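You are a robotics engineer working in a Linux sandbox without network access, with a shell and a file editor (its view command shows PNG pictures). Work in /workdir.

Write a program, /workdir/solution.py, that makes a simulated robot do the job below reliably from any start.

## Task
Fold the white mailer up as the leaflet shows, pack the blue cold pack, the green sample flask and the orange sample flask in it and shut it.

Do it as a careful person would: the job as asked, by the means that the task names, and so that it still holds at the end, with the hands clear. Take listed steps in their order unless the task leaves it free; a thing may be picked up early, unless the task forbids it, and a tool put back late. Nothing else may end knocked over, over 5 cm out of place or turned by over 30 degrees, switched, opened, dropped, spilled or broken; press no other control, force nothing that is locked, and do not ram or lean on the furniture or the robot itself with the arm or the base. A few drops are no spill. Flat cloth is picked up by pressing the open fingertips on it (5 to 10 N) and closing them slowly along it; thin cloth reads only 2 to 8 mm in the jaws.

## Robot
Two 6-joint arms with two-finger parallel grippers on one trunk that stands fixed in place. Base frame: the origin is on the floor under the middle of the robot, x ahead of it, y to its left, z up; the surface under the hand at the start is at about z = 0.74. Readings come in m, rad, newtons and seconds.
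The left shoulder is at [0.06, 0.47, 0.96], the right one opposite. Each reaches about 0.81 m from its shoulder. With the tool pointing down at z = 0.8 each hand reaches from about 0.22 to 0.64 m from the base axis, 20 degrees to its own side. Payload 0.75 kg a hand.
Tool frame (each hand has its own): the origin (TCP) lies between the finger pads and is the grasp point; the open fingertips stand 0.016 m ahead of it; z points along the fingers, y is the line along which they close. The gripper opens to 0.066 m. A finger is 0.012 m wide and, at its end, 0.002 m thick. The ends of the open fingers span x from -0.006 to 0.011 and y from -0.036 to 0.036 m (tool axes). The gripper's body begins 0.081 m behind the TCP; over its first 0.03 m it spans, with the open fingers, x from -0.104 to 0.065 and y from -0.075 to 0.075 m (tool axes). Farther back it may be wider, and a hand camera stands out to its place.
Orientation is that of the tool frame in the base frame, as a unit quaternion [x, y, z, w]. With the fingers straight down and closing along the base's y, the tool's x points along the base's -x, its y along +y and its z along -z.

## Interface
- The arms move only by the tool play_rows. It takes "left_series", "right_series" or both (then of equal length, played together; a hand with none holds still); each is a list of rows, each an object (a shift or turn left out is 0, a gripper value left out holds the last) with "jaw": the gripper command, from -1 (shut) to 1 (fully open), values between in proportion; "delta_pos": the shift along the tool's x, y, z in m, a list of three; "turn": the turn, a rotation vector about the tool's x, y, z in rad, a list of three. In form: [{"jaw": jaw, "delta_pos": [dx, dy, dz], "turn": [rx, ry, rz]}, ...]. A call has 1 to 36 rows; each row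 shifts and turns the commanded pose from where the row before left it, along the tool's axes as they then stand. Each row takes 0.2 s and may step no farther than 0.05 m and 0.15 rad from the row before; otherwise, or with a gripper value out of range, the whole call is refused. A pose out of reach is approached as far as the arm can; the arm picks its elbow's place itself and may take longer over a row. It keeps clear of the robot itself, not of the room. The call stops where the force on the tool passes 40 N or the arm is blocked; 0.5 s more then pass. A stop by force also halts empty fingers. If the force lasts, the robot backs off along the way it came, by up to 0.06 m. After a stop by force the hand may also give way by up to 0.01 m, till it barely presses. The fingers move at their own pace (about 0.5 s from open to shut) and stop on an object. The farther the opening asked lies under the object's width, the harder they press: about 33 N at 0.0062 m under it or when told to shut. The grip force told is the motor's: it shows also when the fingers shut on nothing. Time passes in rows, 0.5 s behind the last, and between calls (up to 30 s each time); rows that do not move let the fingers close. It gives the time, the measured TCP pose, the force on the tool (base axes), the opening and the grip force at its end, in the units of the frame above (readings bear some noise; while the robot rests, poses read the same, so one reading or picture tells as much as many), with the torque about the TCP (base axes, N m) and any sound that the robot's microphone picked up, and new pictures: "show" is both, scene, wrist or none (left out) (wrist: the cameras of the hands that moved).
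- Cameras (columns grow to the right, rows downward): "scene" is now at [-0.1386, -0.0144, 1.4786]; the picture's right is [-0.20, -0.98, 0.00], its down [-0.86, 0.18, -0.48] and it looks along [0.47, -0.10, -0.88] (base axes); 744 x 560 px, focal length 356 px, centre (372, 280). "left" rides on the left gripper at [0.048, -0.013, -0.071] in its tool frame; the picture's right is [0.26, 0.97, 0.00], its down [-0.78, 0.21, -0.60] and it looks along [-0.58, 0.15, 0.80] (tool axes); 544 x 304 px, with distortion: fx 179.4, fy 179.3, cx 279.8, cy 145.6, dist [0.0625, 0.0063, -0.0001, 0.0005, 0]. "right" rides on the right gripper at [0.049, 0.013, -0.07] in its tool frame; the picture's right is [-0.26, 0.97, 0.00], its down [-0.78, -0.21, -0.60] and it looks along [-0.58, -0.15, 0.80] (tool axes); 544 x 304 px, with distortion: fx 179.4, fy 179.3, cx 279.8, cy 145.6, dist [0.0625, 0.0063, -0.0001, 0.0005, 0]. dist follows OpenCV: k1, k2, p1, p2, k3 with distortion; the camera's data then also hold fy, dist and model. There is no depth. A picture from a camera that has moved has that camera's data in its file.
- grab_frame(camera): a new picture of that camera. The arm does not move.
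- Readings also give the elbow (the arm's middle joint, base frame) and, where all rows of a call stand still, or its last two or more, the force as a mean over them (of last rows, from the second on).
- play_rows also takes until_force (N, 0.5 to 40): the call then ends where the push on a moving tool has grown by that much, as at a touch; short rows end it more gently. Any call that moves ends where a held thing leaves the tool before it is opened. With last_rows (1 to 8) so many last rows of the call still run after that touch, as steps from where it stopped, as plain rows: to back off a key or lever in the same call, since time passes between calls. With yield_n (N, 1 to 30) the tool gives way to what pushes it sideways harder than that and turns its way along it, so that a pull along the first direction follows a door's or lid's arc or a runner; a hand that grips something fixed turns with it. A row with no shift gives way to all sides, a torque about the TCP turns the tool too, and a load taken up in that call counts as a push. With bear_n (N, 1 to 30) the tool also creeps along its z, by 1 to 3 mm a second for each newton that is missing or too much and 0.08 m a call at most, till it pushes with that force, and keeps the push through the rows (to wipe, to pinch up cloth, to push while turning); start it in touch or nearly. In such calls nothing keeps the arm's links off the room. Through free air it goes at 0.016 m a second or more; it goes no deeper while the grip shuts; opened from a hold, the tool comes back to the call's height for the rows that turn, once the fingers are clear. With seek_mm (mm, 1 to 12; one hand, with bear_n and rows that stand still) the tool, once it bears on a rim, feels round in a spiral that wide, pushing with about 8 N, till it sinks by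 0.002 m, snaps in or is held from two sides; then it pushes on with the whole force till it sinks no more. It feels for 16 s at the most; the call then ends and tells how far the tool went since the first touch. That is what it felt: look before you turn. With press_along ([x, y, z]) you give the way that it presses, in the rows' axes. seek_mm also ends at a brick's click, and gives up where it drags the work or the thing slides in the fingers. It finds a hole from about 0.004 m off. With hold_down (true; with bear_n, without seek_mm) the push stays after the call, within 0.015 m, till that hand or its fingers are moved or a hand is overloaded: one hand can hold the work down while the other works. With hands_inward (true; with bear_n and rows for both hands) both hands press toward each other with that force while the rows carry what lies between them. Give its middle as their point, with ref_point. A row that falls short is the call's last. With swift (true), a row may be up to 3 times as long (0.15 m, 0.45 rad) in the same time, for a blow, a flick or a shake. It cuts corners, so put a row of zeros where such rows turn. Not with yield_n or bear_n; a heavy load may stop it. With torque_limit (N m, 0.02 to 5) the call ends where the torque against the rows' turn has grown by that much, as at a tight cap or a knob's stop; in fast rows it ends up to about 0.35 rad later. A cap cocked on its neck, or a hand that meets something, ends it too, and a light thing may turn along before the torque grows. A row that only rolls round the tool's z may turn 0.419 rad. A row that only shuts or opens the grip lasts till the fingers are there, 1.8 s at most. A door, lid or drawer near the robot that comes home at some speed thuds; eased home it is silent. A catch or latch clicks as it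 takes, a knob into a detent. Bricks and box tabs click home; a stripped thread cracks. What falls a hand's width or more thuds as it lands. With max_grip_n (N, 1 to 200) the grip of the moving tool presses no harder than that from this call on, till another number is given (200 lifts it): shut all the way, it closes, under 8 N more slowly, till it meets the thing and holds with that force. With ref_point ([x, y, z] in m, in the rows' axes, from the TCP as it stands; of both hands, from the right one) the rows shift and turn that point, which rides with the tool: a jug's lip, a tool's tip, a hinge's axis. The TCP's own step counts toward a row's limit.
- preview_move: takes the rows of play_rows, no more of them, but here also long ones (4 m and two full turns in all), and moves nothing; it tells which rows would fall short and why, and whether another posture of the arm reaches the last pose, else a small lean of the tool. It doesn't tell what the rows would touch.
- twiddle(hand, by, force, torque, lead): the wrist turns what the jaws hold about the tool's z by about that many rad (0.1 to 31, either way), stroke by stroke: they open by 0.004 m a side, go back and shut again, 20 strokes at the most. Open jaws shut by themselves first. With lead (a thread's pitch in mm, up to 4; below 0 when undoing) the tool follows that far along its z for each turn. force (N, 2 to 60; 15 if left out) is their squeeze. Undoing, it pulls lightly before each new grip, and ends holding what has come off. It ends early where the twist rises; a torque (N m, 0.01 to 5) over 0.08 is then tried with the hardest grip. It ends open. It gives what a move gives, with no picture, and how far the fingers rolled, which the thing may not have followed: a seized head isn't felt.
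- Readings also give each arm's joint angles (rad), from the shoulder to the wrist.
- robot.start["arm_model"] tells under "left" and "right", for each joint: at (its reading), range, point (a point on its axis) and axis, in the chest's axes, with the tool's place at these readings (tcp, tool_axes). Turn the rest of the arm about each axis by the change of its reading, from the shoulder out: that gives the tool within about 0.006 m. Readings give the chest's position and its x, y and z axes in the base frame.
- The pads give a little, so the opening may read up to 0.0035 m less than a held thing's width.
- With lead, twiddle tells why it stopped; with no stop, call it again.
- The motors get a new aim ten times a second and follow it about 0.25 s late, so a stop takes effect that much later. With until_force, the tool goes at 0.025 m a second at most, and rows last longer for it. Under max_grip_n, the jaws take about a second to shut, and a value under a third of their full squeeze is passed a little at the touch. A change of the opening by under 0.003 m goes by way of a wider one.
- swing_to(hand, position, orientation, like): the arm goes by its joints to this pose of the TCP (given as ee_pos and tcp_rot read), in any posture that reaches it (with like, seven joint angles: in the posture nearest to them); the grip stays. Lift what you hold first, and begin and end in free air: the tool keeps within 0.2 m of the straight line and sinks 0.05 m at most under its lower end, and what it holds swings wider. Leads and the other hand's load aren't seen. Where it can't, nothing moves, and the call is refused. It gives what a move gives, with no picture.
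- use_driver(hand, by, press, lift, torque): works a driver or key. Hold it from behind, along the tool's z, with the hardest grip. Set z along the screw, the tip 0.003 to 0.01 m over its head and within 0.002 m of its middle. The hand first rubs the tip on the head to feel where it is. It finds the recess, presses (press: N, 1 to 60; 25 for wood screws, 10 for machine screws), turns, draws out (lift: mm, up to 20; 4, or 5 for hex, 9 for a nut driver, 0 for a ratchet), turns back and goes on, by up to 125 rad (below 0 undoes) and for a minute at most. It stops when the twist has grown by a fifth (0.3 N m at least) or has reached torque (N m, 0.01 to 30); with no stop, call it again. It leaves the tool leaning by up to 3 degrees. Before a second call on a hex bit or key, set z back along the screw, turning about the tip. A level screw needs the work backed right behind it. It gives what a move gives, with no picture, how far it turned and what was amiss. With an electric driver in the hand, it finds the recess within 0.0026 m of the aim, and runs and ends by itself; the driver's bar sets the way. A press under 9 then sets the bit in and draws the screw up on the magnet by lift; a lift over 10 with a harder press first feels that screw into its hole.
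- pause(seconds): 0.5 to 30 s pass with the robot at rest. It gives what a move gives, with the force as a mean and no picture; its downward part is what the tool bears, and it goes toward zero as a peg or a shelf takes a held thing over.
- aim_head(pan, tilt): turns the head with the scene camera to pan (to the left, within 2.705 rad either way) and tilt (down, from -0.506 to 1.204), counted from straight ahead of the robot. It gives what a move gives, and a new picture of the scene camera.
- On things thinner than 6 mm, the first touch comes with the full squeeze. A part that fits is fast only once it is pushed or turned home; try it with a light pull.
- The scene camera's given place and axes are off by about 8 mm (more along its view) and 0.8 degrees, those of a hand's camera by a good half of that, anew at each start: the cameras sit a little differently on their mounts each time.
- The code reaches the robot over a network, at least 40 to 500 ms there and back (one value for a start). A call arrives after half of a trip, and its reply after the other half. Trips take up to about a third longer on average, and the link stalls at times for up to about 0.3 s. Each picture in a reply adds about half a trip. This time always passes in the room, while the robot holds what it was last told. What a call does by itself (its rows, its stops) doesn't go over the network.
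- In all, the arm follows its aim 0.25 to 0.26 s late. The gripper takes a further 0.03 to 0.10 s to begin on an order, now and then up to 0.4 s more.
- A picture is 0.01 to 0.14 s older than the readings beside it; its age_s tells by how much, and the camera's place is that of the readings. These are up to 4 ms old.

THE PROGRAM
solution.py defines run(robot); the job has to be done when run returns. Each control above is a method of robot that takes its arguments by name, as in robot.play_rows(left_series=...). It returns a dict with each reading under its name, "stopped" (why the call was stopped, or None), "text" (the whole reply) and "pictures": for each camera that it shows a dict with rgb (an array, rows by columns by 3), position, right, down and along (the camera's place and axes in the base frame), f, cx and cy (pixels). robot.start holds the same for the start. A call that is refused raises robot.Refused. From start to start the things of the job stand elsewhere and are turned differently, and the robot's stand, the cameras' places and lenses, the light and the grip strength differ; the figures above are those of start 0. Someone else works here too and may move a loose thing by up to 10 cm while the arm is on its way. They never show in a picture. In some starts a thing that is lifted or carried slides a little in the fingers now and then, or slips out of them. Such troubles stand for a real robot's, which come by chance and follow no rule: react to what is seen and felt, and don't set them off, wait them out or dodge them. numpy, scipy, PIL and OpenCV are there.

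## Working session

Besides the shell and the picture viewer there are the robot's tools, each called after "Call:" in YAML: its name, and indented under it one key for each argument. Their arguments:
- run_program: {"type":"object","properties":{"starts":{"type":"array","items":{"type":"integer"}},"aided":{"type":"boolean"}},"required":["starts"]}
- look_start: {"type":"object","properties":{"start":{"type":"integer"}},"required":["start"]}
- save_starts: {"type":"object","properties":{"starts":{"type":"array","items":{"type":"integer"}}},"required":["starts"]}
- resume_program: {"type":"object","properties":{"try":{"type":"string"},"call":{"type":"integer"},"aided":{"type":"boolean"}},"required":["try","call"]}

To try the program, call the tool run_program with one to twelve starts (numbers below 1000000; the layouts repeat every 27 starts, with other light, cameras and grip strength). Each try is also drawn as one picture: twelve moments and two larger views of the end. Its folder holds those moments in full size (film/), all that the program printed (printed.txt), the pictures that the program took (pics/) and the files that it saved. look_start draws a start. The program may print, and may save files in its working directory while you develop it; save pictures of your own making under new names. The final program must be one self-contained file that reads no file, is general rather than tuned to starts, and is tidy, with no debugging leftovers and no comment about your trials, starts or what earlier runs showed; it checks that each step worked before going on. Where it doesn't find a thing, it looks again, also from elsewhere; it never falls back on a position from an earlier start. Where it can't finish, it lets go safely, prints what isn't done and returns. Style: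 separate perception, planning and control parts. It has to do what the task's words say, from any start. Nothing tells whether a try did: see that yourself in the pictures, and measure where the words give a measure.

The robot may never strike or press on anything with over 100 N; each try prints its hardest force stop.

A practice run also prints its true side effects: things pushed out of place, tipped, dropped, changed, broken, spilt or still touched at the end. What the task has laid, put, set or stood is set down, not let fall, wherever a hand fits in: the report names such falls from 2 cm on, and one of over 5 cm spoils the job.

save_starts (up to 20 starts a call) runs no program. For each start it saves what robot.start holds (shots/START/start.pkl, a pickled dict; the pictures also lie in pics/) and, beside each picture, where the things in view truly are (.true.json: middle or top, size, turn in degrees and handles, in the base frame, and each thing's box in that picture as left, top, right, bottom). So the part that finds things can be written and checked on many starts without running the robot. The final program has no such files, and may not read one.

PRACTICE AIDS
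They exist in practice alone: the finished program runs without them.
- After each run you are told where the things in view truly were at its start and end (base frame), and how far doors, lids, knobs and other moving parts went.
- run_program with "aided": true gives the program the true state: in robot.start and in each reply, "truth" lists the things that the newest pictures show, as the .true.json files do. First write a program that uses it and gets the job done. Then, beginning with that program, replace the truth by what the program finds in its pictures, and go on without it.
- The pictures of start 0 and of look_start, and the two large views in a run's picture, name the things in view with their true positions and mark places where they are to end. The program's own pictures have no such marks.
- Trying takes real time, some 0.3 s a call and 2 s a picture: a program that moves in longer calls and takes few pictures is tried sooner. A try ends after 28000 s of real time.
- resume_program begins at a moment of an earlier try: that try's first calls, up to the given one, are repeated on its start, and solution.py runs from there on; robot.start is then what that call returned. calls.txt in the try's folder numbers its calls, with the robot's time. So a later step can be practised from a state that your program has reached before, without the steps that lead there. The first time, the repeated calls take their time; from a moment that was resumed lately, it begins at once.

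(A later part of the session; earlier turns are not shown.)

```bash
cd /workdir; cat src/6_job.py
```

```text
# ----------------------------------------------------------------------------------------
# The job
# ----------------------------------------------------------------------------------------

FRONT_WALL = "the upright front wall"
FINISHED_WALL = {"outer": 90, "top": 89, "inner": 90, "front ear": 90, "back ear": 90}


def of_side(side, values):
    return {f"{side} {crease}": value for crease, value in values.items()}


class Bench:
    """What is known of the table, and the skills that all steps of the job share."""

    def __init__(self, robot):
        self.rig = Rig(robot)
        self.arms = self.rig.arms
        self.left, self.right = self.arms["left"], self.arms["right"]
        self.mailer, self.last_seen, self.tracker, self.palettes = None, None, None, {}

    @property
    def place(self):
        return self.mailer.place

    def bodies(self):
        return self.left.parts() + self.right.parts()

    def expect(self, folds=(), place=None):
        self.mailer = self.mailer.with_folds(dict(folds)).at(self.place if place is None else place)

    def look(self, doubts=(), slack=6):
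        """Find the mailer's place and the folds in doubt. It may also be as it was last seen, or lie farther off."""
        doubts, view, bodies = dict(doubts), self.rig.view("scene"), self.bodies()

        def fit(guess, slack, widening=1):
            spreads = {"place": slack, **{crease: widening * doubt for crease, doubt in doubts.items()}}
            seen, misfit = self.tracker.locate(view, bodies, guess, spreads)
            return misfit, guess.with_folds({crease: seen.folds[crease] for crease in doubts}).at(seen.place)

        first, others = fit(self.mailer, slack), []
        if first[0] > 0.006:
            others.append(fit(self.last_seen.at(self.place), slack))
        if min(misfit for misfit, _ in (first, *others)) > 0.03:
            rough = fit(fit(self.mailer, 45, 1.5)[1], 15, 1.5)[1]
            others.append(fit(rough, 6))
        if min(misfit for misfit, _ in (first, *others)) > 0.045:
            sprung = self.mailer.with_folds({crease: self.mailer.folds[crease] / 2 for crease in doubts})
            roughs = self.tracker.search(view, bodies, (self.mailer, sprung))
            others += [fit(fit(rough, 15, 1.5)[1], 6) for rough in roughs]
        misfit, seen = min([first, *(other for other in others if other[0] < first[0] / 2)], key=lambda fit: fit[0])
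        require(misfit < 0.2, "the mailer does not look as it should")
        self.mailer = self.last_seen = seen

    def space(self, arm, jaw):
        return Space(arm, self.right if arm is self.left else self.left, self.mailer, jaw)

    def travel(self, arm, pose, jaw=None, within=None):
        """Bring a hand to a pose through free air."""
        for q in self.space(arm, max(arm.width, jaw or 0)).route(pose):
            arm.swing(q, jaw)
        arm.wait()
        self.rig.move(within)

    def rest(self, *arms):
        for arm in arms:
            if np.linalg.norm(gap(arm.goal, REST[arm.hand])) > 0.02:
                self.travel(arm, REST[arm.hand], OPEN)

    def views(self, arms):
        """Views of the table by camera: from the head, and then from elsewhere with the given free hands."""
        yield "scene", self.rig.view("scene")
        self.rest(*arms)
        yield "scene", self.rig.view("scene")
        for arm in arms:
            for pose in LOOKOUTS[arm.hand]:
                if self.space(arm, OPEN).room(pose) > Space.WANTED:
                    self.travel(arm, pose, OPEN)
                    yield arm.hand, self.rig.view(arm.hand)
            self.rest(arm)

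    def find(self, item):
        """Where an item lies on the table."""
        for camera, view in self.views([arm for arm in self.arms.values() if not arm.holds]):
            place = spot_item(view, self.palettes[camera], item)
            if place is not None:
                return place
        raise Trouble(f"{item.name} is not to be seen")

    def confirm(self, arm, item, place, pose):
        """Look at an item from close above the pose meant for it. Gives its place or None, and if it is as expected."""
        self.travel(arm, shifted(pose, 0.06 * Z + 0.03 * unit(pose[:3, 0] * [1, 1, 0])), OPEN)
        near = spot_item(self.rig.view(arm.hand), self.palettes[arm.hand], item)
        return near, near is not None and np.linalg.norm((near - place)[:2]) < 0.02

    def pinch(self, arm, what, thinnest=1.0, thickest=5.0, force=FULL_GRIP):
        arm.wait(2, SHUT)
        self.rig.act(max_grip_n=force)
        arm.holds = what
        self.check_grip(arm, thinnest, thickest)

    def check_grip(self, arm, thinnest=1.0, thickest=5.0):
        require(thinnest < arm.width < thickest, f"the {arm.hand} hand has no proper hold of {arm.holds}")

    def let_go(self, arm, back=0.06):
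        """Ease off, open the jaws a little and draw the fingers back."""
        arm.bear(NONE).wait(1, min(arm.width + 25, OPEN))
        arm.holds, arm.pushing_point = None, TIP
        for way in (-arm.goal[:3, 2], Z):
            if arm.chain.joints(shifted(arm.goal, back * way), arm.goal_q)[1] < MM:
                arm.shift(back * way)
                break
        self.rig.act(max_grip_n=FULL_GRIP)

    def stand_clear(self, *arms):
        """Have some hands let go, whatever state they are in, and bring them to rest."""
        for arm in self.arms.values():
            arm.drop_rows()
        for step, arm in itertools.product((self.let_go, self.rest), arms):
            for _ in range(2):
                try:
                    step(arm)
                    break
                except Trouble:
                    arm.drop_rows()


class Job(Bench):
    """The steps of the job. Each takes the holds that it needs, so that it can be begun afresh."""

    def __init__(self, robot):
        super().__init__(robot)
        self.loose, self.handled = [], []

    def steps(self):
        return [("find the flat mailer", self.survey),
                ("make room for the folding", self.make_room),
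                ("take hold of the blank", self.take_handle),
                ("fold up the back wall", self.fold_back),
                ("fold up the front wall", self.fold_front),
                ("fold the left wall over its ears", self.fold_left_wall),
                ("fold the right wall over its ears", self.fold_right_wall),
                *((f"pack {item.name}", lambda item=item: self.pack(item)) for item in ITEMS),
                ("fold the lid's wings", self.fold_wings),
                ("tuck the flap in and shut the lid", self.shut)]

    def attempt(self, step):
        """Do a step, beginning afresh after trouble. Returns the last trouble if it never worked."""
        for tries in range(5):
            try:
                if tries and self.tracker:
                    self.look({crease: 20 for crease in self.loose}, slack=15)
                return step()
            except (Trouble, ArithmeticError, ValueError, cv2.error) as trouble:
                complaint = trouble
                propping = tries < 3 and self.right.holds == FRONT_WALL and 1 < self.right.width < 5
                self.stand_clear(*([self.left] if propping else self.arms.values()))
        return complaint

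    def run(self):
        steps = self.steps()
        for index, (_, step) in enumerate(steps):
            complaint = self.attempt(step)
            if complaint:
                print(f"Stopped, since {complaint}. Not done:", "; ".join(name for name, _ in steps[index:]))
                return
        print("The mailer is folded, packed and shut.")

    def survey(self):
        """Find the flat blank, and true up the arms and the scene camera against it."""
        rig, self.mailer, self.tracker = self.rig, None, None
        self.rest(self.left, self.right)
        sightings = (spot_blank(view) for _, view in self.views([self.right]))
        place = next((place for place, match in sightings if match > 0.45), None)
        require(place is not None, "the flat mailer is not to be seen")
        self.rest(self.right)
        view = rig.view("scene")
        survey = Survey({hand: arm.chain for hand, arm in self.arms.items()}, rig.mounts, view.pose, place)
        survey.add("scene", None, *sight_on_blank(view, place, (6, 4, 3, 2, 2))[:2])
        for arm in self.arms.values():
            sights = []
            for pose in SURVEY_POSES[arm.hand]:
                self.travel(arm, pose)
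                view = rig.view(arm.hand)
                view.pose, knowledge, count = sight_on_blank(view, survey.place, (25, 25, 16, 16, 10, 6, 4, 3, 3))
                if count > 70:
                    sights.append((count, Palette(view, Mailer(survey.place))))
                    survey.add(arm.hand, arm.q, view.pose, knowledge)
            require(len(sights) > 2, f"the {arm.hand} hand's camera does not find the flat mailer")
            self.palettes[arm.hand] = max(sights, key=lambda sight: sight[0])[1]
            self.rest(arm)
        rig.scene_pose, self.mailer = survey.scene_pose, Mailer(survey.place)
        view = rig.view("scene")
        self.palettes["scene"] = Palette(view, self.mailer)
        tracker = Tracker(view, self.bodies(), self.palettes["scene"], self.mailer)
        seen, misfit = tracker.locate(view, self.bodies(), self.mailer, {})
        require(misfit < 0.05 and close_to(seen.place, self.place, 5, 2), "the flat mailer has been moved")
        self.tracker, self.last_seen = tracker, self.mailer

    def drag(self, item, to, enough, place=None):
        """Draw an item along the table under two fingertips till enough(place) holds. Returns its place."""
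        for _ in range(6):
            place = self.find(item) if place is None else place
            if enough(place):
                return place
            for arm in sorted(self.arms.values(), key=lambda arm: np.linalg.norm(place[:2] - arm.chain.shoulder[:2])):
                poses = self.space(arm, 28).drag(place[:2], np.array(to))
                if poses:
                    break
            require(poses, f"{item.name} lies out of reach")
            self.rest(self.right if arm is self.left else self.left)
            near, as_expected = self.confirm(arm, item, place, poses[0])
            if as_expected:
                first = shifted(poses[0], (near - place) * [1, 1, 0])
                arm.line(shifted(first, 8 * MM * Z), jaw=28)
                self.rig.move(within=4)
                self.rig.press(arm.line(first, 0.04).bear(-4 * Z), 8)
                arm.line(poses[1], 0.08).bear(NONE).shift(0.06 * Z)
                self.rig.act()
            place = None if as_expected else near
            self.rest(arm)
        raise Trouble(f"{item.name} would not be drawn aside")

    def make_room(self):
        for item in ITEMS:
            self.drag(item, PARKING[item], lambda place: np.linalg.norm(place[:2] - PARKING[item]) < 0.015
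                      or not in_the_way(item, place, self.mailer))

    def draw_along(self, to, presses):
        """Draw the mailer along the table under fingertips that press on it, and stay on it."""
        presses = {self.arms[hand]: press for hand, press in presses.items()}
        self.look()
        for arm, press in presses.items():
            self.travel(arm, pressing(arm.chain.shoulder, self.place, 60, *press), press[2])
        self.look()
        for arm, press in presses.items():
            touch = pressing(arm.chain.shoulder, self.place, 3, *press)
            arm.line(shifted(touch, 12 * MM * Z)).line(touch, 0.05)
            self.rig.press(arm.bear(-8 * Z, rows=2), 10)
        aim = self.place
        for _ in range(4):
            if close_to(self.place, to, 13, 3.5):
                return
            aim = aim + to - self.place
            for arm, press in presses.items():
                arm.line(pressing(arm.chain.shoulder, aim, 3, *press), rows=8)
            self.rig.act()
            self.expect(place=(self.place + 3 * np.array(to)) / 4)
            self.look(slack=15)
        require(close_to(self.place, to, 30, 8), "the mailer does not follow the fingers")

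    def bring_blank(self):
        """Both hands draw the flat blank into place, and the right one holds it down there."""
        self.draw_along(BACK_PLACE, ON_FLAT_BLANK)
        self.rig.press(self.right, 17)
        self.right.holds = "the blank's floor"
        self.left.bear(NONE).shift(0.04 * Z)
        self.rig.act()
        self.look()

    def feel_table(self, pose, force):
        """Set the left hand's outer fingertip down on the table. Returns the height that it reads there."""
        left = self.left
        left.line(shifted(pose, 6 * MM * Z))
        self.rig.move(within=3)
        left.pushing_point = fingertip(1)
        self.rig.press(left.line(pose, 0.04).bear(-4 * Z), force, 2.5)
        return (carry(left.pose, fingertip(1))[2] - TABLE) / MM

    def bend_left_end(self):
        """Bend the blank's left end up by friction on its edge, while the right hand pushes the other way."""
        left, right, place = self.left, self.right, self.place
        inward, hold, beyond = axis(place, -Y), right.push, 0
        self.travel(left, at_left_end(place, 0, 6.5, 40), OPEN)
        floor = self.feel_table(at_left_end(place, 0, 6.5, 0), 9)
        left.line(at_left_end(place, 0, 0, floor), 0.015, push=left.push + 6 * inward)
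        right.bear(hold - 3 * inward, rows=3)
        self.rig.act()
        for start, end, force, lift in ((0, 12, 6.5, 1.5), (12, 32, 5.5, 3), (32, 48, 3, 3), (48, 58, 1, 2)):
            along = bent_end(place, start).pose("left inner")[:3, 1]
            beyond += np.clip(carry(left.pose - left.goal, fingertip(1)) @ along / MM, -6, 4)
            for fold in between(start, end, 3):
                push = bent_end(place, fold).pose("left inner")[:3, :3] @ [0, -force, lift]
                left.line(at_left_end(place, fold, beyond, floor), push=push)
            right.bear(hold - 5.5 * inward)
            self.rig.act()
            if left.tip[2] > TABLE + 55 * MM:
                break
        left.line(at_left_end(place, fold, beyond + 15, floor), push=NONE, rows=2)
        right.bear(hold)
        self.rig.act()
        self.expect({"left inner": 12})
        self.look({"left inner": 10}, slack=10)
        require(self.end_rise() > 7, "the blank's end has slipped off the finger")

    def end_rise(self):
        return sum(self.mailer.folds[crease] for crease in HANDLE_FOLDS)

    def take_handle(self):
        """Get a finger under the blank's left end and pinch it."""
        left = self.left
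        if left.holds == "the blank's end":
            return
        self.loose = list(HANDLE_FOLDS)
        if self.end_rise() > 7:
            if self.place[2] > 9:
                self.draw_along(BACK_PLACE, ON_BOTH_ENDS)
                self.stand_clear(left, self.right)
                self.look()
            self.travel(left, under_left_end(self.place, 265, 50, 28), OPEN)
< truncated lines 313-487 >
...          if arm.goal[2, 3] > TABLE + 0.085 and arm.miss() > 10 * MM:
                    arm.shift(5 * MM * Z)
                    self.rig.act()
            require(arm.miss() < 18 * MM, f"the {side} wall does not roll over")
        self.expect(of_side(side, {"outer": 90, "top": 75, "inner": 85, "front ear": 90, "back ear": 90}))
        self.look({"back": 4})

    def lock_wall(self, side):
        """Squeeze a rolled wall shut and draw its inner panel down till the tabs click into the floor."""
        arm, sign, rig = self.arms[side], SIDES[side], self.rig
        rig.follow(arm, wall_strokes(self.place, sign, WALL_SEATING), 0.05)
        stroke, squeezes = 22 * MM * Z, [13, 17, 21, 25]
        arm.wait(4, SHUT)
        rig.act(max_grip_n=5)
        for ease in (4, 4, 4, 6, 3, 4):
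            if rig.clicks > 1:
                break
            if arm.width > 10.5 and squeezes:
                # The tabs have stuck on the floor short of their slots: lift them a little.
                arm.wait(1, SHUT).shift(stroke, speed=0.02)
                rig.act(max_grip_n=squeezes.pop(0))
                arm.wait(1, SHUT)
            else:
                arm.wait(2, 18).shift(stroke, speed=0.04)
                rig.act()
                arm.wait(4, SHUT)
            arm.shift(-stroke, speed=0.015)
            rig.act(max_grip_n=ease)
        arm.wait(2, 45).shift(0.09 * Z)
        rig.act(max_grip_n=FULL_GRIP)
        self.expect(of_side(side, FINISHED_WALL))
        self.check_wall(side)
        for v in (88.5, 86, 83.5):
            ridge = over(self.place, -5, sign * v, 77, 180)
            arm.line(shifted(ridge, 23 * MM * Z), jaw=SHUT).line(shifted(ridge, 9 * MM * Z), 0.05)
            rig.move(within=2)
            rig.press(arm.line(ridge, 0.03), 24)
            arm.bear(NONE).shift(0.03 * Z)
        rig.act()
        self.check_wall(side)
        require(rig.clicks, f"the {side} wall's tabs have not clicked home")

    def check_wall(self, side):
        self.look(of_side(side, {"outer": 12, "top": 12, "inner": 12}))
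        require(self.mailer.folds[f"{side} outer"] > 78, f"the {side} wall has sprung back")
        self.expect(of_side(side, FINISHED_WALL))

    def fold_left_wall(self):
        self.take_front()
        self.loose = ["front", "back", *of_side("left", FINISHED_WALL)]
        self.lean_front(0)
        self.rig.act()
        if self.is_rolled("left"):
            self.slide_by_front(LEFT_WALL_PLACE)
        else:
            self.raise_left_wall()
        self.lean_front(4)
        self.rig.act()
        self.roll_wall("left")
        self.lock_wall("left")

    def lean_front(self, degrees):
        """Queue the right hand's move to hold the front wall leaning out by so much, and the mailer down."""
        right, crease = self.right, axis(self.place, Y)
        lean = -np.degrees(gap(front_grip(self.place, 92, lean=20), right.goal)[3:] @ crease)
        right.line(about(spot(self.place, -59, 0, 1.5), crease, lean - degrees) @ right.goal, push=-8 * Z, rows=3)

    def raise_left_wall(self):
        """Fold the ears in and raise the wall; the front wall leans out meanwhile to lift its ear clear."""
        left = self.left
        if self.mailer.folds["left outer"] < 30:
            self.slide_by_front(FRONT_PLACE)
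            self.fold_ears("left")
            self.travel(left, *wall_strokes(self.place, 1, WALL_APPROACH)[0][0])
            self.check_ears("left")
            raising = wall_strokes(self.place, 1, WALL_APPROACH[1:] + WALL_RAISING + WALL_RAISED["left"])
        else:
            raising = wall_strokes(self.place, 1, WALL_RAISING[1:] + WALL_RAISED["left"])
            self.travel(left, *raising[0][0])
        self.lean_front(11)
        self.rig.follow(left, raising)
        self.lean_front(0)
        self.rig.act()
        self.expect(of_side("left", {"outer": 68, "top": 4, "inner": 22}))
        self.look(of_side("left", {"outer": 12, "top": 6, "inner": 15}))
        require(self.mailer.folds["left outer"] > 50, "the left wall did not rise")
        self.slide_by_front(LEFT_WALL_PLACE, left)
        self.rig.follow(left, back_righting(self.place))
        self.expect({"back": 88})
        self.look({"back": 5, "left outer": 12})

    def slide_by_front(self, to, *along):
        """Slide the mailer by its front wall, while the other hand may go along with it."""
        right, push = self.right, self.right.push
        for _ in range(2):
            if close_to(self.place, to, 20, 6):
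                return
            motion = moved(self.place, to)
            right.bear(0.4 * push)
            for arm in (right, *along):
                arm.wait(1 - len(arm.rows)).line(motion @ arm.goal, 0.06)
            right.bear(push)
            self.rig.act()
            self.check_grip(right)
            self.expect(place=to)
            self.look(slack=12)

    def take_wall(self, side):
        """Grip a finished side wall from above."""
        arm = self.arms[side]
        if arm.holds != f"the {side} wall":
            self.travel(arm, wall_grip(self.place, SIDES[side], 105), 40)
            self.look()
            arm.line(wall_grip(self.place, SIDES[side], 95)).line(wall_grip(self.place, SIDES[side]), 0.08)
            self.rig.move(within=3)
            self.pinch(arm, f"the {side} wall", 5, 14, force=20)

    def slide_by_wall(self, side, to, push=NONE):
        arm, grip = self.arms[side], wall_grip(to, SIDES[side])
        arm.shift(3 * MM * Z, push=NONE).line(shifted(grip, 3 * MM * Z), 0.09).line(grip, push=push)
        self.rig.act()
        self.check_grip(arm, 5, 14)
        self.expect(place=to)
        self.look(slack=10)
        require(close_to(self.place, to, 20, 8), "the box has slipped in the fingers")

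    def fold_right_wall(self):
        left, right = self.left, self.right
        self.take_wall("left")
        self.loose = list(of_side("right", FINISHED_WALL))
        if right.holds:
            self.let_go(right)
            self.travel(right, shifted(right.goal, 0.03 * Z - 0.1 * Y))
        if self.is_rolled("right"):
            self.slide_by_wall("left", RIGHT_WALL_PLACE, -5 * Z)
        else:
            self.raise_right_wall()
        self.roll_wall("right")
        self.lock_wall("right")
        self.expect({"front": 84, "back": 86.5})
        self.let_go(left, 0.07)
        self.rest(left)

    def raise_right_wall(self):
        """Fold the ears in and raise the wall; the left hand tips the box to let the fingers under it."""
        left, right = self.left, self.right
        if self.mailer.folds["right outer"] < 30:
            self.slide_by_wall("left", RIGHT_EARS_PLACE, -5 * Z)
            self.fold_ears("right")
            self.travel(right, *wall_strokes(RIGHT_WALL_PLACE, -1, WALL_APPROACH)[0][0])
            self.slide_by_wall("left", RIGHT_WALL_PLACE)
            self.check_ears("right")
            level = left.goal
            left.line(about(spot(RIGHT_WALL_PLACE, 0, 95, 0), axis(RIGHT_WALL_PLACE, X), -8) @ level, rows=3)
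            self.rig.act()
            self.rig.follow(right, wall_strokes(self.place, -1, WALL_APPROACH[1:]), 0.1)
            left.line(level, push=-5 * Z, rows=4)
            raising = wall_strokes(self.place, -1, WALL_RAISING + WALL_RAISED["right"])
        else:
            self.slide_by_wall("left", RIGHT_WALL_PLACE, -5 * Z)
            raising = wall_strokes(self.place, -1, WALL_RAISING[1:] + WALL_RAISED["right"])
            self.travel(right, *raising[0][0])
        self.rig.follow(right, raising)
        self.expect(of_side("right", {"outer": 82, "top": 3, "inner": 3}))
        self.look(of_side("right", {"outer": 12, "top": 12, "inner": 12}))
        require(self.mailer.folds["right outer"] > 60, "the right wall did not rise")

    def bring_box(self, to):
        self.look()
        if not close_to(self.place, to, 20, 8):
            self.take_wall("right")
            self.slide_by_wall("right", to)
            self.let_go(self.right, 0.08)

    def pack(self, item):
        box_place, v, base = BERTHS[item]
        self.loose = ["lid"]
        self.bring_box(box_place)
        if item in self.handled and self.is_packed(item):
            return
        self.pick_up(item)
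        try:
            self.set_in(item, v, base)
        except Trouble:
            self.put_down(item)
            raise
        require(self.is_packed(item), f"{item.name} is not in the box")

    def pick_up(self, item):
        right, near = self.right, None
        for _ in range(4):
            place = self.drag(item, PICKING[item], lambda place: self.space(right, OPEN).grasp(place) is not None, near)
            heading = self.space(right, OPEN).grasp(place)
            near, as_expected = self.confirm(right, item, place, hand_pose([*place[:2], TABLE + 18 * MM], heading))
            if as_expected:
                break
        require(as_expected, f"{item.name} is not where it seemed to be")
        grip = hand_pose([*near[:2], TABLE + 5 * MM], heading + wrap(near[2] - heading, 180))
        right.line(shifted(grip, 23 * MM * Z))
        self.rig.move(within=2)
        right.line(grip, 0.06)
        self.rig.act()
        self.handled.append(item)
        self.pinch(right, item, item.width / MM - 6, item.width / MM + 4, force=15)

    def set_in(self, item, v, base):
        """Carry the held item low to the box, lift it over the wall and lower it till it lies."""
        right, width = self.right, item.width / MM
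        self.look()
        beside = np.copysign(165, carry(inverse(self.mailer.pose()), right.tip)[1])
        right.shift(0.036 * Z, speed=0.05)
        self.travel(right, over(self.place, -12, beside, 42, 180))
        self.check_grip(right, width - 6, width + 4)
        self.look()
        right.line(over(self.place, -12, beside, 104, 180), 0.1).line(over(self.place, -2, v, 104, 180), 0.1)
        self.rig.move(within=2)
        self.check_grip(right, width - 6, width + 4)
        self.rig.lower(right, over(self.place, 1, v, base + 3, 180))
        self.check_grip(right, width - 6, width + 4)
        require(right.tip[2] < TABLE + 50 * MM, f"{item.name} does not go into the box")
        right.wait(2, width + 6).line(over(self.place, 1, v, 110, 180), 0.1)
        right.holds = None
        self.rig.act(max_grip_n=FULL_GRIP)

    def put_down(self, item):
        """Lay an item that is still in the fingers back on the table."""
        right = self.right
        right.drop_rows()
        if right.width > item.width / MM / 2:
            down = hand_pose([*PICKING[item], TABLE + 4 * MM], 130)
            self.travel(right, shifted(down, 0.06 * Z))
            self.rig.lower(right, down)

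    def is_packed(self, item):
        self.travel(self.right, over(self.place, -5, 20, 125, 180), OPEN)
        return shows_in_box(self.rig.view("right"), self.palettes["right"], item, self.mailer)

    def fold_wings(self):
        """Each wing is creased flat against the lid while the other hand holds the lid."""
        left, right = self.left, self.right
        self.loose = ["lid", "left wing", "right wing"]
        self.bring_box(LID_PLACE)
        grip = beside_lid(self.mailer, -1, 1.5, 70, SHUT, 60, 45)
        self.travel(right, shifted(grip, -0.085 * grip[:3, 2]), 50)
        self.look({"lid": 4})
        self.rig.follow(right, [[(beside_lid(self.mailer, -1, 1.5, 70, SHUT, 60, 45), 50)]], 0.1)
        self.pinch(right, "the lid", 1, 10)
        for side, sign in SIDES.items():
            arm = self.arms[side]
            if arm.holds:
                self.let_go(arm, 0.09)
            self.travel(arm, shifted(beside_lid(self.mailer, sign, *WING_SWEEP[0][0]), 0.02 * Z), SHUT)
            self.look({"lid": 3})
            self.rig.follow(arm, wing_strokes(self.mailer, sign, WING_SWEEP))
            self.rig.follow(arm, wing_strokes(self.mailer, sign, WING_CREASE), 0.04)
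            arm.holds = f"the {side} wing"
            self.expect({f"{side} wing": 172})
            self.check_grip(arm, 4.5, 12)
        for side in ("right", "left"):
            arm = self.arms[side]
            self.rig.follow(arm, wing_strokes(self.mailer, SIDES[side], WING_RELEASE), 0.06)
            arm.holds = None
            self.expect({f"{side} wing": 100})
            arm.shift(0.04 * SIDES[side] * Y)
            self.rig.move()

    def shut(self):
        left, right = self.left, self.right
        self.loose = ["lid", "flap"]
        if self.mailer.folds["lid"] < 62:
            self.tuck_flap()
        else:
            self.travel(right, shifted(tucking(self.mailer)[1][0][0][0], 0.04 * Z), OPEN)
        self.expect({"lid": 91, "flap": 88, "left wing": 92, "right wing": 92})
        self.rig.follow(right, tucking(self.mailer)[1], 0.06, rows=2)
        for force in (12, 19, 26):
            self.rig.press(right, force)
            home = right.tip[2] < TABLE + 85 * MM
            if home:
                break
        right.bear(NONE).shift(0.06 * Z, speed=0.03)
        self.rig.act()
        self.rest(left, right)
        self.look({"lid": 15, "flap": 15})
        require(home and self.mailer.folds["lid"] > 84, "the lid does not go home")

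    def tuck_flap(self):
        """Swing the lid down with its flap inside the front wall, while the left hand holds the box."""
        left, right = self.left, self.right
        self.travel(left, on_left_wall(self.place, 110), OPEN)
        self.look({"lid": 4, "flap": 6})
        left.line(on_left_wall(self.place, 86), 0.05)
        self.rig.move(within=2)
        self.rig.press(left.line(on_left_wall(self.place, 77), 0.03).bear(-8 * Z), 18)
        if self.mailer.folds["flap"] < 45:
            self.crease_flap()
        strokes = tucking(self.mailer)[0]
        self.travel(right, shifted(strokes[0][0][0], 0.03 * Z), OPEN)
        for stroke in strokes:
            self.rig.follow(right, [stroke], 0.06, rows=2)
            require(right.miss() < 20 * MM, "the lid catches on the box")
        left.bear(NONE).shift(0.05 * Z + 0.04 * Y)

    def crease_flap(self):
        right, mailer = self.right, self.mailer
        first = mailer.folds["flap"]
        self.travel(right, shifted(flap_grip(mailer, first), axis(self.place, -0.13 * Y)), 50)
        self.rig.follow(right, [[(flap_grip(mailer, first), 50)]], 0.15)
        self.pinch(right, "the flap")
        for start, end in itertools.pairwise(np.linspace(first, 112, 4)):
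            for fold in between(start, end, 4):
                right.line(flap_grip(mailer, fold), push=axis(self.place, X) * np.interp(fold, (0, 20, 110), (0, 1.2, 3)))
            self.rig.act()
        for fold in between(112, 58, 4):
            right.line(flap_grip(mailer, fold), push=NONE)
        self.rig.act()
        self.check_grip(right)
        right.wait(1, 30).line(flap_grip(mailer, 58, 85))
        right.holds = None
        self.rig.act()
        self.expect({"flap": 58})
        self.look({"lid": 3, "flap": 5})


def run(robot):
    Job(robot).run()
```

```bash
cd /workdir; sed -n 305,490p src/6_job.py
```

```text
            return
        self.loose = list(HANDLE_FOLDS)
        if self.end_rise() > 7:
            if self.place[2] > 9:
                self.draw_along(BACK_PLACE, ON_BOTH_ENDS)
                self.stand_clear(left, self.right)
                self.look()
            self.travel(left, under_left_end(self.place, 265, 50, 28), OPEN)
        else:
            self.expect(dict.fromkeys(HANDLE_FOLDS, 0))
            self.bring_blank()
            self.bend_left_end()
        place, inward = self.place, axis(self.place, -Y)
        floor = self.feel_table(under_left_end(place, 257, 0, 28), 8)
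        for pose, push in ((under_left_end(place, 246, floor, 28), left.push + 3 * inward),
                           (under_left_end(place, 243, 12, 36), 2 * inward), (handle_grip(place, 42), inward)):
            left.line(pose, 0.04, push=push)
            self.rig.act()
        left.pushing_point = TIP
        require(left.miss() < 10 * MM, "the finger did not get under the blank's end")
        self.pinch(left.wait(1, 33).bear(NONE), "the blank's end")
        self.expect(HANDLE_FOLDS)
        if self.right.holds:
            self.let_go(self.right, 0.08)
        left.line(handle_grip(place))

    def slide_by_handle(self, to):
        self.left.line(shifted(handle_grip(to), 4 * MM * Z), 0.08, push=NONE).line(handle_grip(to))
        self.rig.act()
        self.check_grip(self.left)
        self.expect(place=to)
        self.look(dict.fromkeys(HANDLE_FOLDS, 10), slack=10)
        require(close_to(self.place, to, 25, 9), "the blank has slipped in the fingers")

    def crease_back(self):
        """Tip the blank to get a finger under the lid, and bend the back crease with the floor pressed down."""
        left, right = self.left, self.right
        self.take_handle()
        self.slide_by_handle(BACK_PLACE)
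        self.travel(right, shifted(under_lid(self.place, 15, 110), 0.04 * Z), SHUT)
        left.line(tipped(BACK_PLACE, -134, -16) @ handle_grip(BACK_PLACE), 0.08)
        self.rig.act()
        self.check_grip(left, 1, 9)
        right.line(under_lid(self.place, 15, 60)).line(under_lid(self.place, 15))
        self.rig.move()
        left.line(tipped(BACK_PLACE, -134, -5) @ handle_grip(BACK_PLACE), 0.06)
        self.rig.act()
        self.let_go(left, 0.045)
        self.expect({"left outer": 0, "left top": 3, "left inner": 22, "back": 12})
        self.travel(left, on_floor(self.place, 55), OPEN)
        self.rig.press(left.line(on_floor(self.place, 3), 0.05).bear(-8 * Z, rows=2), 17)
        self.loose = [*HANDLE_FOLDS, "back", "lid"]
        self.look({"back": 6, "left inner": 12}, slack=10)
        self.expect({"back": 40})
        self.rig.follow(right, lid_sweep(self.place, 15, 94) + lid_sweep(self.place, 94, 34, 1), 0.15)
        left.bear(NONE).shift(0.05 * Z + 0.03 * Y)
        self.rig.act()
        self.look({"back": 10, "lid": 4}, slack=10)
        require(self.mailer.folds["back"] > 25, "the back crease has not been bent")

    def fold_back(self):
        left, right = self.left, self.right
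        if self.mailer.folds["back"] < 25:
            self.crease_back()
        self.take_handle()
        self.loose = [*HANDLE_FOLDS, "back", "lid"]
        self.slide_by_handle(BACK_PLACE)
        fold = min(self.mailer.folds["back"] - 8, 85)
        self.travel(right, under_lid(self.place, fold), SHUT)
        left.line(handle_grip(BACK_PLACE), 0.08, push=-5 * Z)
        self.rig.act()
        self.rig.follow(right, lid_sweep(self.place, fold, 100), 0.15)
        self.expect({"back": 93, "lid": 7})
        held = self.mailer
        self.look({"back": 12, "lid": 8}, slack=10)
        if not close_to(self.place, held.place, 30, 3):
            # The blank's right end hangs on the finger, and only seems to be turned.
            self.mailer = held
        self.overbend_back()
        self.expect({"back": 90, "lid": -5, "left back ear": -30, "right back ear": -30})
        self.look({"back": 10, "lid": 4, "left back ear": 8, "right back ear": 8}, slack=12)
        require(self.mailer.folds["back"] > 84.5, "the back wall does not stay up")

    def overbend_back(self):
        """Press the back wall far down over the floor, since its crease springs back by a third."""
        right, place = self.right, self.place
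        self.rig.follow(right, [[(on_back_wall(place, fold), SHUT) for fold in (115, 128, 142)]], 0.15)
        for _ in range(10):
            more = np.clip(0.85 * (25 - right.force[2]), -12, 16) * right.goal[:3, 2]
            right.bear(right.push + more, rows=2).wait(2)
            self.rig.act()
            if right.tip[2] < TABLE + 25 * MM:
                break
        right.bear(NONE, rows=2)
        self.rig.follow(right, [[(on_back_wall(place, fold), SHUT) for fold in (128, 110, 90, 75)]], 0.15)

    def fold_front(self):
        left, right = self.left, self.right
        if self.mailer.folds["front"] > 25:
            return self.take_front()
        self.take_handle()
        self.travel(right, over(self.place, 40, -240, 190, 60), OPEN)
        self.slide_by_handle(FRONT_PLACE)
        place = self.place
        above, *way_in = way_to_front(place)
        self.travel(right, over(place, -80, -170, 200, 90, 20), OPEN)
        left.line(tipped(FRONT_PLACE, 59, 25) @ handle_grip(FRONT_PLACE), 0.08)
        self.rig.follow(right, [[(above, OPEN)]], 0.15)
        self.check_grip(left)
        self.rig.follow(right, [[(pose, OPEN) for pose in way_in]], 0.15)
        self.loose = [*HANDLE_FOLDS, "back", "front"]
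        self.pinch(right.wait(1, 33), "the front panel")
        for start, end in itertools.pairwise([(30, 25), (45, 18), (65, 10), (92, 0)]):
            for fold, tip in between(start, end, 4):
                right.line(front_grip(place, fold, tip))
                left.line(tipped(FRONT_PLACE, 59, tip) @ handle_grip(FRONT_PLACE))
                keep_in_step(left, right)
            self.rig.act()
        self.expect({"front": 90})
        left.bear(-4 * Z)
        self.rig.act()
        right.wait(1, SHUT).line(front_grip(place, 92, lean=20), rows=6)
        self.rig.act(max_grip_n=4)
        self.pinch(right, "the front panel")
        self.let_go(left, 0.045)
        self.settle_front()

    def settle_front(self, slack=10):
        self.right.bear(-8 * Z, rows=2)
        self.rig.act()
        self.expect({"front": 90})
        self.look({"front": 5, "back": 6, "left inner": 15}, slack)
        self.check_grip(self.right)
        require(self.mailer.folds["front"] > 78, "the front wall does not stand")
        self.right.holds = FRONT_WALL

    def take_front(self):
        """Pinch the front wall, which has sprung back, and hold it upright again."""
        right = self.right
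        if right.holds == FRONT_WALL:
            return
        if self.place[0] < FRONT_PLACE[0] - 0.025:
            self.draw_along((FRONT_PLACE[0], *self.place[1:]), ON_RIGHT_END)
            self.let_go(right)
        self.look({"front": 20})
        grip = sprung_front_grip(self.place, self.mailer.folds["front"])
        self.travel(right, shifted(grip, -0.06 * grip[:3, 2]), OPEN)
        self.rig.follow(right, [[(grip, OPEN)], [(grip, 24)]], 0.08, rows=2)
        right.line(shifted(grip, (front_grip(self.place, 92, lean=20) - grip)[2, 3] * Z), jaw=SHUT, rows=4)
        self.pinch(right, "the front panel")
        self.settle_front(slack=20)

    def fold_ears(self, side):
        arm = self.arms[side]
        for stroke in EAR_STROKES[side]:
            start, strokes = ear_stroke(self.place, SIDES[side], *stroke)
            self.travel(arm, start, SHUT)
            self.rig.follow(arm, strokes)
            self.expect({f"{side} {'back' if stroke[0] > 0 else 'front'} ear": 75})

    def check_ears(self, side):
        ears = of_side(side, {"front ear": 25, "back ear": 25})
        self.look({**ears, "back": 6, f"{side} inner": 12})
        require(min(self.mailer.folds[ear] for ear in ears) > 40, f"a {side} ear is not folded in")

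    def is_rolled(self, side):
        return self.mailer.folds[f"{side} top"] + self.mailer.folds[f"{side} inner"] > 75

    def roll_wall(self, side):
        """Roll a raised side wall over its ears and down. A finger that catches on its crease is lifted."""
        arm, sign = self.arms[side], SIDES[side]
        if self.is_rolled(side) and self.mailer.folds[f"{side} outer"] > 75:
            return self.travel(arm, *wall_strokes(self.place, sign, WALL_STRADDLING)[0][0])
        self.rig.clicks = 0
        if self.is_rolled(side):
            rolling = wall_strokes(self.place, sign, WALL_ROLLING_AGAIN)
            self.travel(arm, *rolling[0][0])
        else:
            rolling = wall_strokes(self.place, sign, WALL_TIPPING[side] + WALL_ROLLING)
        for stroke in rolling + wall_strokes(self.place, sign, WALL_LOWERING):
            self.rig.follow(arm, [stroke], 0.06)
            for _ in range(4):
                if arm.goal[2, 3] > TABLE + 0.085 and arm.miss() > 10 * MM:
                    arm.shift(5 * MM * Z)
                    self.rig.act()
            require(arm.miss() < 18 * MM, f"the {side} wall does not roll over")
```

```bash
cd /workdir; awk '/step 2/,/FAILED/' runs/112_start39/log.txt | cut -c1-200 | head -150
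```

```text
S ck#46 t90 real 116 step 2: take hold of the blank
L #47 t90 take_handle>bring_blank>draw_along (277 -229 -11.3) err (-0 -0 0.1) mis 0.001 |
 #48 draw_along>travel R11 [18 -23 59] e[3 -3 -1] F[1 1 3] w65.6 
 #49 draw_along>travel L8 [29 204 59] e[-1 -1 -1] F[-8 14 2] w0.0 
L #50 t96 take_handle>bring_blank>draw_along (277 -229 -11.2) err (-0 -0 -0.2) mis 0.0 |
 #51 bring_blank>draw_along R6 [17 -23 3] e[2 -3 0] F[2 0 13] w65.7 
 #52 bring_blank>draw_along R1 [17 -23 3] e[2 -3 0] F[3 1 12] w65.8 
 #53 bring_blank>draw_along L6 [30 204 2] e[0 -1 -1] F[-4 7 11] w0.0 
 #54 bring_blank>draw_along L8 [30 223 2] e[-4 -5 -1] F[7 -14 4] w0.0 R8 [39 -3 2] e[0 -5 -1] F[-8 -6 12] w65.3 
L #55 t104 take_handle>bring_blank>draw_along (296 -218 -6.8) err (-0 -1 -0.5) mis 0.0 |
 #56 take_handle>bring_blank R1 [22 -20 2] e[1 -6 -1] F[-4 -2 17] w65.3 
 #57 take_handle>bring_blank L3 [36 212 38] e[3 1 -5] F[4 -5 -4] w0.0 
L #58 t106 take_handle>bring_blank (297 -218 -6.7) err (-0 -1 -0.2) mis 0.0 |
 #59 bend_left_end>travel L3 [1 223 42] e[1 0 -4] F[7 -12 -4] w65.6 
 #60 bend_left_end>feel_table L2 [1 222 13] e[1 -1 1] F[0 -1 3] w65.6 
 #61 bend_left_end>feel_table L2 [1 224 5] e[1 1 -1] F[-2 2 7] w65.7 
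 #62 take_handle>bend_left_end L3 [-1 216 6] e[-1 0 1] F[-5 25 11] w66.0 R3 [21 -19 2] e[0 -4 -1] F[-4 -10 18] w65.4 
 #63 take_handle>bend_left_end L3 [-5 214 13] e[-5 0 -8] F[3 13 -7] w66.0 R3 [22 -17 2] e[1 -2 -1] F[-4 -12 18] w65.8 
 #64 take_handle>bend_left_end L3 [-5 206 40] e[-5 3 -5] F[-3 21 1] w66.1 R3 [22 -17 2] e[1 -2 -1] F[-3 -12 18] w65.9 
 #65 take_handle>bend_left_end L3 [-5 181 69] e[-5 -9 8] F[-4 15 9] w66.0 R3 [22 -17 2] e[1 -2 -1] F[-4 -13 20] w65.9 
 #66 take_handle>bend_left_end L2 [-1 200 68] e[-1 0 -4] F[7 -12 -4] w65.6 R2 [22 -18 2] e[1 -3 -1] F[-7 -4 16] w65.4 
L #67 t117 take_handle>bend_left_end (297 -219 -5.6) err (0 -1 -0.4) Li=20/20 mis 0.0 |
 #68 take_handle>feel_table L3 [2 228 19] e[2 0 -2] F[7 -8 -6] w65.6 
 #69 take_handle>feel_table L2 [1 228 16] e[1 0 1] F[1 0 8] w65.8 
 #70 take_handle L2 [-4 213 16] e[-4 -4 0] F[-4 10 7] w65.8 
 #71 take_handle L2 [-4 209 32] e[-4 -7 1] F[6 -8 -6] w65.7 
 #72 take_handle L2 [-2 206 39] e[-2 -4 3] F[0 -2 4] w65.7 
 #73 take_handle>pinch L4 [-2 208 39] e[-2 -2 3] F[0 -2 3] w1.8 
 #74 take_handle>let_go R5 [22 -17 81] e[2 -3 -2] F[0 0 -4] w65.8 
S ck#75 t127 real 181 step 3: fold up the back wall
 #76 crease_back>slide_by_handle L4 [-1 203 43] e[-1 -1 2] F[-5 5 4] w1.7 (305 -212 -5.5) Lo=5 Lt=7 Li=36
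L #77 t128 fold_back>crease_back>slide_by_handle (305 -213 -5.8) err (-0 -1 -0.4) Lo=7/5 Lt=11/7 Li=32/36 mis 0.001 |
 #78 crease_back>travel R14 [276 -166 90] e[1 -2 -3] F[-2 -1 2] w0.0 (306 -212 -5.1) Lo=5 Lt=7 Li=36
 #79 fold_back>crease_back L3 [-11 203 76] e[-1 -1 -1] F[5 -7 -5] w1.7 (301 -211 -4.5) tilt 16 F=2 Lo=5 Lt=8 Li=36
 #80 fold_back>crease_back R5 [285 -69 53] e[5 -10 1] F[-1 -4 2] w0.0 (302 -208 -4.9) tilt 15 Lo=8 Lt=8 Li=35 Rw=4
 #81 fold_back>crease_back L3 [-4 202 54] e[1 2 1] F[-6 8 3] w1.7 (309 -208 -4.7) tilt 5 B=6 Lo=8 Lt=7 Li=36 lid=4
 #82 crease_back>let_go L4 [0 228 87] e[0 0 0] F[5 -7 -6] w27.0 (304 -207 -4.0) tilt 7 B=3 LFe=2 Li=21 lid=3
 #83 crease_back>travel L11 [-14 50 52] e[-1 1 -1] F[-6 13 3] w65.9 (305 -207 -2.9) tilt 7 F=2 B=3 Li=21 lid=3
 #84 fold_back>crease_back L8 [-13 50 5] e[3 -1 4] F[0 -1 13] w66.2 (308 -208 -2.1) B=12 Li=21 lid=8
 #85 fold_back>crease_back L1 [-13 50 5] e[3 -1 4] F[0 0 14] w66.2 (308 -208 -2.1) B=12 Li=21 lid=8
 #86 fold_back>crease_back L1 [-13 50 5] e[3 -1 4] F[-1 -2 16] w65.9 (308 -208 -2.1) B=11 Li=21 lid=8
L #87 t146 fold_back>crease_back (308 -209 -2.5) err (-0 -1 -0.4) B=16/11 Li=19/21 mis 0.0 | lid=8
 #88 fold_back>crease_back R7 [224 -73 138] e[2 -3 -7] F[16 -1 -6] w0.0 (314 -203 2.5) B=33 Li=21 lid=13 flap=2
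 #89 fold_back>crease_back R6 [135 -61 191] e[2 0 -3] F[13 0 -4] w0.0 (316 -201 3.3) B=64 Li=20 lid=9 flap=2
 #90 fold_back>crease_back R6 [45 -40 170] e[2 2 0] F[12 2 0] w0.0 (316 -202 3.3) B=90 Li=20 lid=11 Lw=-7
 #91 fold_back>crease_back R18 [234 -73 120] e[-2 4 -2] F[-14 0 3] w0.0 (316 -202 3.3) B=37 Li=20
 #92 fold_back>crease_back L3 [-15 74 45] e[1 -1 -6] F[6 -12 -4] w66.0 (315 -200 3.5) B=36 Li=20
L #93 t158 fold_back>crease_back (315 -201 3.0) err (-1 -1 -0.5) B=36/36 lid=0/0 mis 0.001 |
  route take_handle>travel left legs 2 lack 0 ends [34, 30] 0.2s
 #94 take_handle>travel L14 [2 237 68] e[2 1 3] F[1 -2 3] w66.0 
 #95 take_handle>feel_table L2 [0 228 22] e[0 0 1] F[-4 6 5] w66.0 
 #96 take_handle>feel_table L2 [0 227 16] e[0 -1 1] F[-3 5 9] w66.3 
 #97 fold_back>take_handle L2 [0 216 16] e[0 -1 0] F[-4 11 7] w66.3 
 #98 fold_back>take_handle L2 [-4 210 32] e[-4 -6 1] F[5 -9 -5] w65.9 
 #99 fold_back>take_handle L2 [-2 206 39] e[-2 -4 3] F[0 -2 4] w65.9 
 #100 take_handle>pinch L4 [0 208 37] e[0 -2 1] F[0 -1 4] w1.8 
 #101 fold_back>slide_by_handle L5 [19 194 40] e[-1 2 -1] F[-11 13 7] w2.2 
L #102 t171 fold_back>slide_by_handle (325 -220 5.0) err (14 -11 7.3) Lo=10/8 Lt=7/10 Li=24/45 mis 0.065 0.026 |
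T #102 TROUBLE fold_back>slide_by_handle: the blank has slipped in the fingers
 #103 stand_clear>let_go L4 [24 249 85] e[0 -2 -1] F[7 -7 -5] w26.9 
 #104 stand_clear>let_go R5 [241 -134 132] e[0 2 -3] F[-16 1 3] w25.0 
 #105 rest>travel L8 [31 421 219] e[0 2 -1] F[1 -1 -5] w65.7 
 #106 rest>travel R17 [14 -228 211] e[0 4 1] F[8 -1 1] w65.6 
T #107 TROUBLE look: the mailer does not look as it should
L #107 t184  (325 -220 5.0) err (-14 -9 2.0) Lo=10/nan Lt=7/nan Li=24/21 B=36/nan lid=0/nan mis 0.252 0.252 0.136 0.131 0.127 0.123 0.131 0.124 0.127 0.115 0.13 |
 #108 stand_clear>let_go L5 [31 420 279] e[-1 -1 -1] F[0 -1 -4] w65.7 
 #109 stand_clear>let_go R5 [13 -227 271] e[-1 1 0] F[1 0 -4] w65.6 
 #110 rest>travel L3 [33 418 220] e[2 -1 0] F[1 0 3] w65.7 
 #111 rest>travel R3 [14 -230 209] e[0 2 -1] F[0 1 4] w65.6 
L #112 t211  (401 -167 -13.9) err (62 44 -17.0) Lo=83/nan Lt=11/1 Li=21/21 B=-14/nan lid=2/nan mis 0.248 0.248 0.132 0.128 0.128 0.132 0.129 0.13 0.134 0.088 0.089 |
 #113 take_handle>travel L7 [147 259 64] e[-1 -1 -1] F[-11 7 3] w65.7 (335 -210 5.3) tilt 34 Li=21
 #114 take_handle>feel_table L2 [139 244 26] e[-6 -8 5] F[-9 5 5] w65.7 (335 -210 5.3) tilt 34 Li=21
 #115 take_handle>feel_table L1 [148 254 21] e[3 2 0] F[1 -1 5] w65.7 (335 -210 5.3) tilt 34 Li=21
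 #116 take_handle>feel_table L1 [149 255 19] e[4 3 -2] F[9 -6 -1] w66.0 (335 -210 5.3) tilt 34 Li=21
 #117 take_handle>feel_table L1 [145 254 19] e[0 2 -2] F[12 -6 -4] w66.0 (335 -210 5.3) tilt 34 Li=21
 #118 take_handle>feel_table L1 [142 252 19] e[-3 0 -2] F[8 -5 -4] w66.1 (335 -210 5.3) tilt 34 Li=21
 #119 take_handle>feel_table L2 [143 252 16] e[-2 0 1] F[0 -2 7] w65.6 (335 -210 5.3) tilt 34 Li=21
 #120 crease_back>take_handle L2 [138 242 17] e[-3 0 0] F[-6 11 3] w65.9 (335 -210 5.3) tilt 34 Li=21
 #121 crease_back>take_handle L2 [127 230 31] e[-14 -11 0] F[11 -8 -6] w65.9 (335 -210 5.3) tilt 34 Li=21
 #122 crease_back>take_handle L2 [132 230 39] e[-7 -5 3] F[1 -1 3] w65.9 (335 -210 5.3) tilt 34 Li=21
 #123 take_handle>pinch L4 [135 234 37] e[-4 -1 1] F[-2 0 2] w0.0 (335 -210 5.3) tilt 34 Li=21
T #123 TROUBLE crease_back>take_handle>pinch>check_grip: the left hand has no proper hold of the blank's end
 #124 stand_clear>let_go L5 [-6 250 74] e[-3 -2 -3] F[11 -6 -6] w25.1 
 #125 stand_clear>let_go R4 [25 -284 266] e[-2 1 -1] F[1 0 -4] w65.6 
 #126 rest>travel L8 [-171 337 221] e[-4 0 1] F[8 -7 1] w65.8 
 #127 rest>travel R3 [27 -284 210] e[-1 0 0] F[1 0 4] w65.6 
L #128 t254  (402 -167 -14.0) err (62 44 -17.0) Lo=83/nan Lt=14/nan Li=19/21 mis 0.089 0.089 0.089 0.09 0.088 0.089 0.089 0.088 0.089 0.088 0.089 |
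 #129 take_handle>travel L8 [146 260 65] e[-2 0 0] F[-11 7 2] w65.8 (335 -210 5.3) tilt 34 Li=21
 #130 take_handle>feel_table L2 [143 251 21] e[-2 -1 0] F[-10 7 3] w65.8 (335 -210 5.3) tilt 34 Li=21
 #131 take_handle>feel_table L2 [144 251 16] e[-1 -1 1] F[-10 8 9] w65.4 (335 -210 5.3) tilt 34 Li=21
 #132 crease_back>take_handle L2 [140 240 17] e[-2 -2 1] F[-8 14 8] w66.0 (335 -210 5.3) tilt 34 Li=21
 #133 crease_back>take_handle L2 [132 229 30] e[-12 -12 -1] F[11 -9 -5] w65.7 (333 -211 5.3) tilt 34 B=34 Li=21
 #134 crease_back>take_handle L2 [135 229 39] e[-5 -6 3] F[2 -1 2] w65.7 (335 -210 5.3) tilt 34 Li=21
 #135 take_handle>pinch L4 [137 235 35] e[-3 0 -1] F[-2 0 2] w0.0 (335 -210 5.3) tilt 34 Li=21
T #135 TROUBLE crease_back>take_handle>pinch>check_grip: the left hand has no proper hold of the blank's end
 #136 stand_clear>let_go L4 [-2 253 71] e[0 0 -4] F[11 -6 -6] w25.0 
 #137 stand_clear>let_go R5 [25 -284 267] e[-1 1 -1] F[1 0 -4] w65.6 
 #138 rest>travel L8 [-168 336 220] e[0 -1 0] F[8 -6 0] w66.1 
 #139 rest>travel R3 [26 -283 210] e[-2 2 0] F[0 1 4] w65.6 
L #140 t284  (401 -167 -13.9) err (62 44 -16.9) Lo=83/nan Lt=15/nan Li=17/21 mis 0.089 0.089 0.089 0.087 0.089 0.087 0.087 0.087 0.088 0.086 0.089 |
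 #141 take_handle>travel L7 [146 260 65] e[-1 0 0] F[-10 7 3] w66.1 (335 -210 5.3) tilt 34 Li=21
 #142 take_handle>feel_table L2 [143 251 21] e[-2 -1 0] F[-10 8 4] w66.1 (335 -210 5.3) tilt 34 Li=21
 #143 take_handle>feel_table L2 [143 250 17] e[-2 -2 2] F[-12 7 9] w65.4 (335 -210 5.3) tilt 34 Li=21
 #144 crease_back>take_handle L2 [142 243 17] e[1 1 0] F[-8 12 6] w66.0 (335 -210 5.3) tilt 34 Li=21
 #145 crease_back>take_handle L2 [132 230 30] e[-11 -11 -1] F[12 -9 -7] w66.0 (333 -211 5.3) tilt 34 B=34 Li=21
 #146 crease_back>take_handle L2 [137 229 39] e[-4 -6 3] F[2 -1 3] w66.0 (333 -211 5.3) tilt 34 B=34 Li=21
 #147 take_handle>pinch L4 [138 234 36] e[-1 -1 0] F[2 -2 3] w0.1 (335 -210 5.3) tilt 34 Li=21
T #147 TROUBLE crease_back>take_handle>pinch>check_grip: the left hand has no proper hold of the blank's end
 #148 stand_clear>let_go L4 [0 254 72] e[0 1 -4] F[11 -6 -6] w25.1 
 #149 stand_clear>let_go R4 [24 -284 266] e[-1 0 -1] F[0 0 -4] w65.6 
 #150 rest>travel L9 [-167 338 221] e[0 1 1] F[8 -6 0] w66.0 
 #151 rest>travel R3 [28 -284 209] e[0 0 -1] F[2 1 3] w65.6 
T FAILED fold up the back wall the left hand has no proper hold of the blank's end
```

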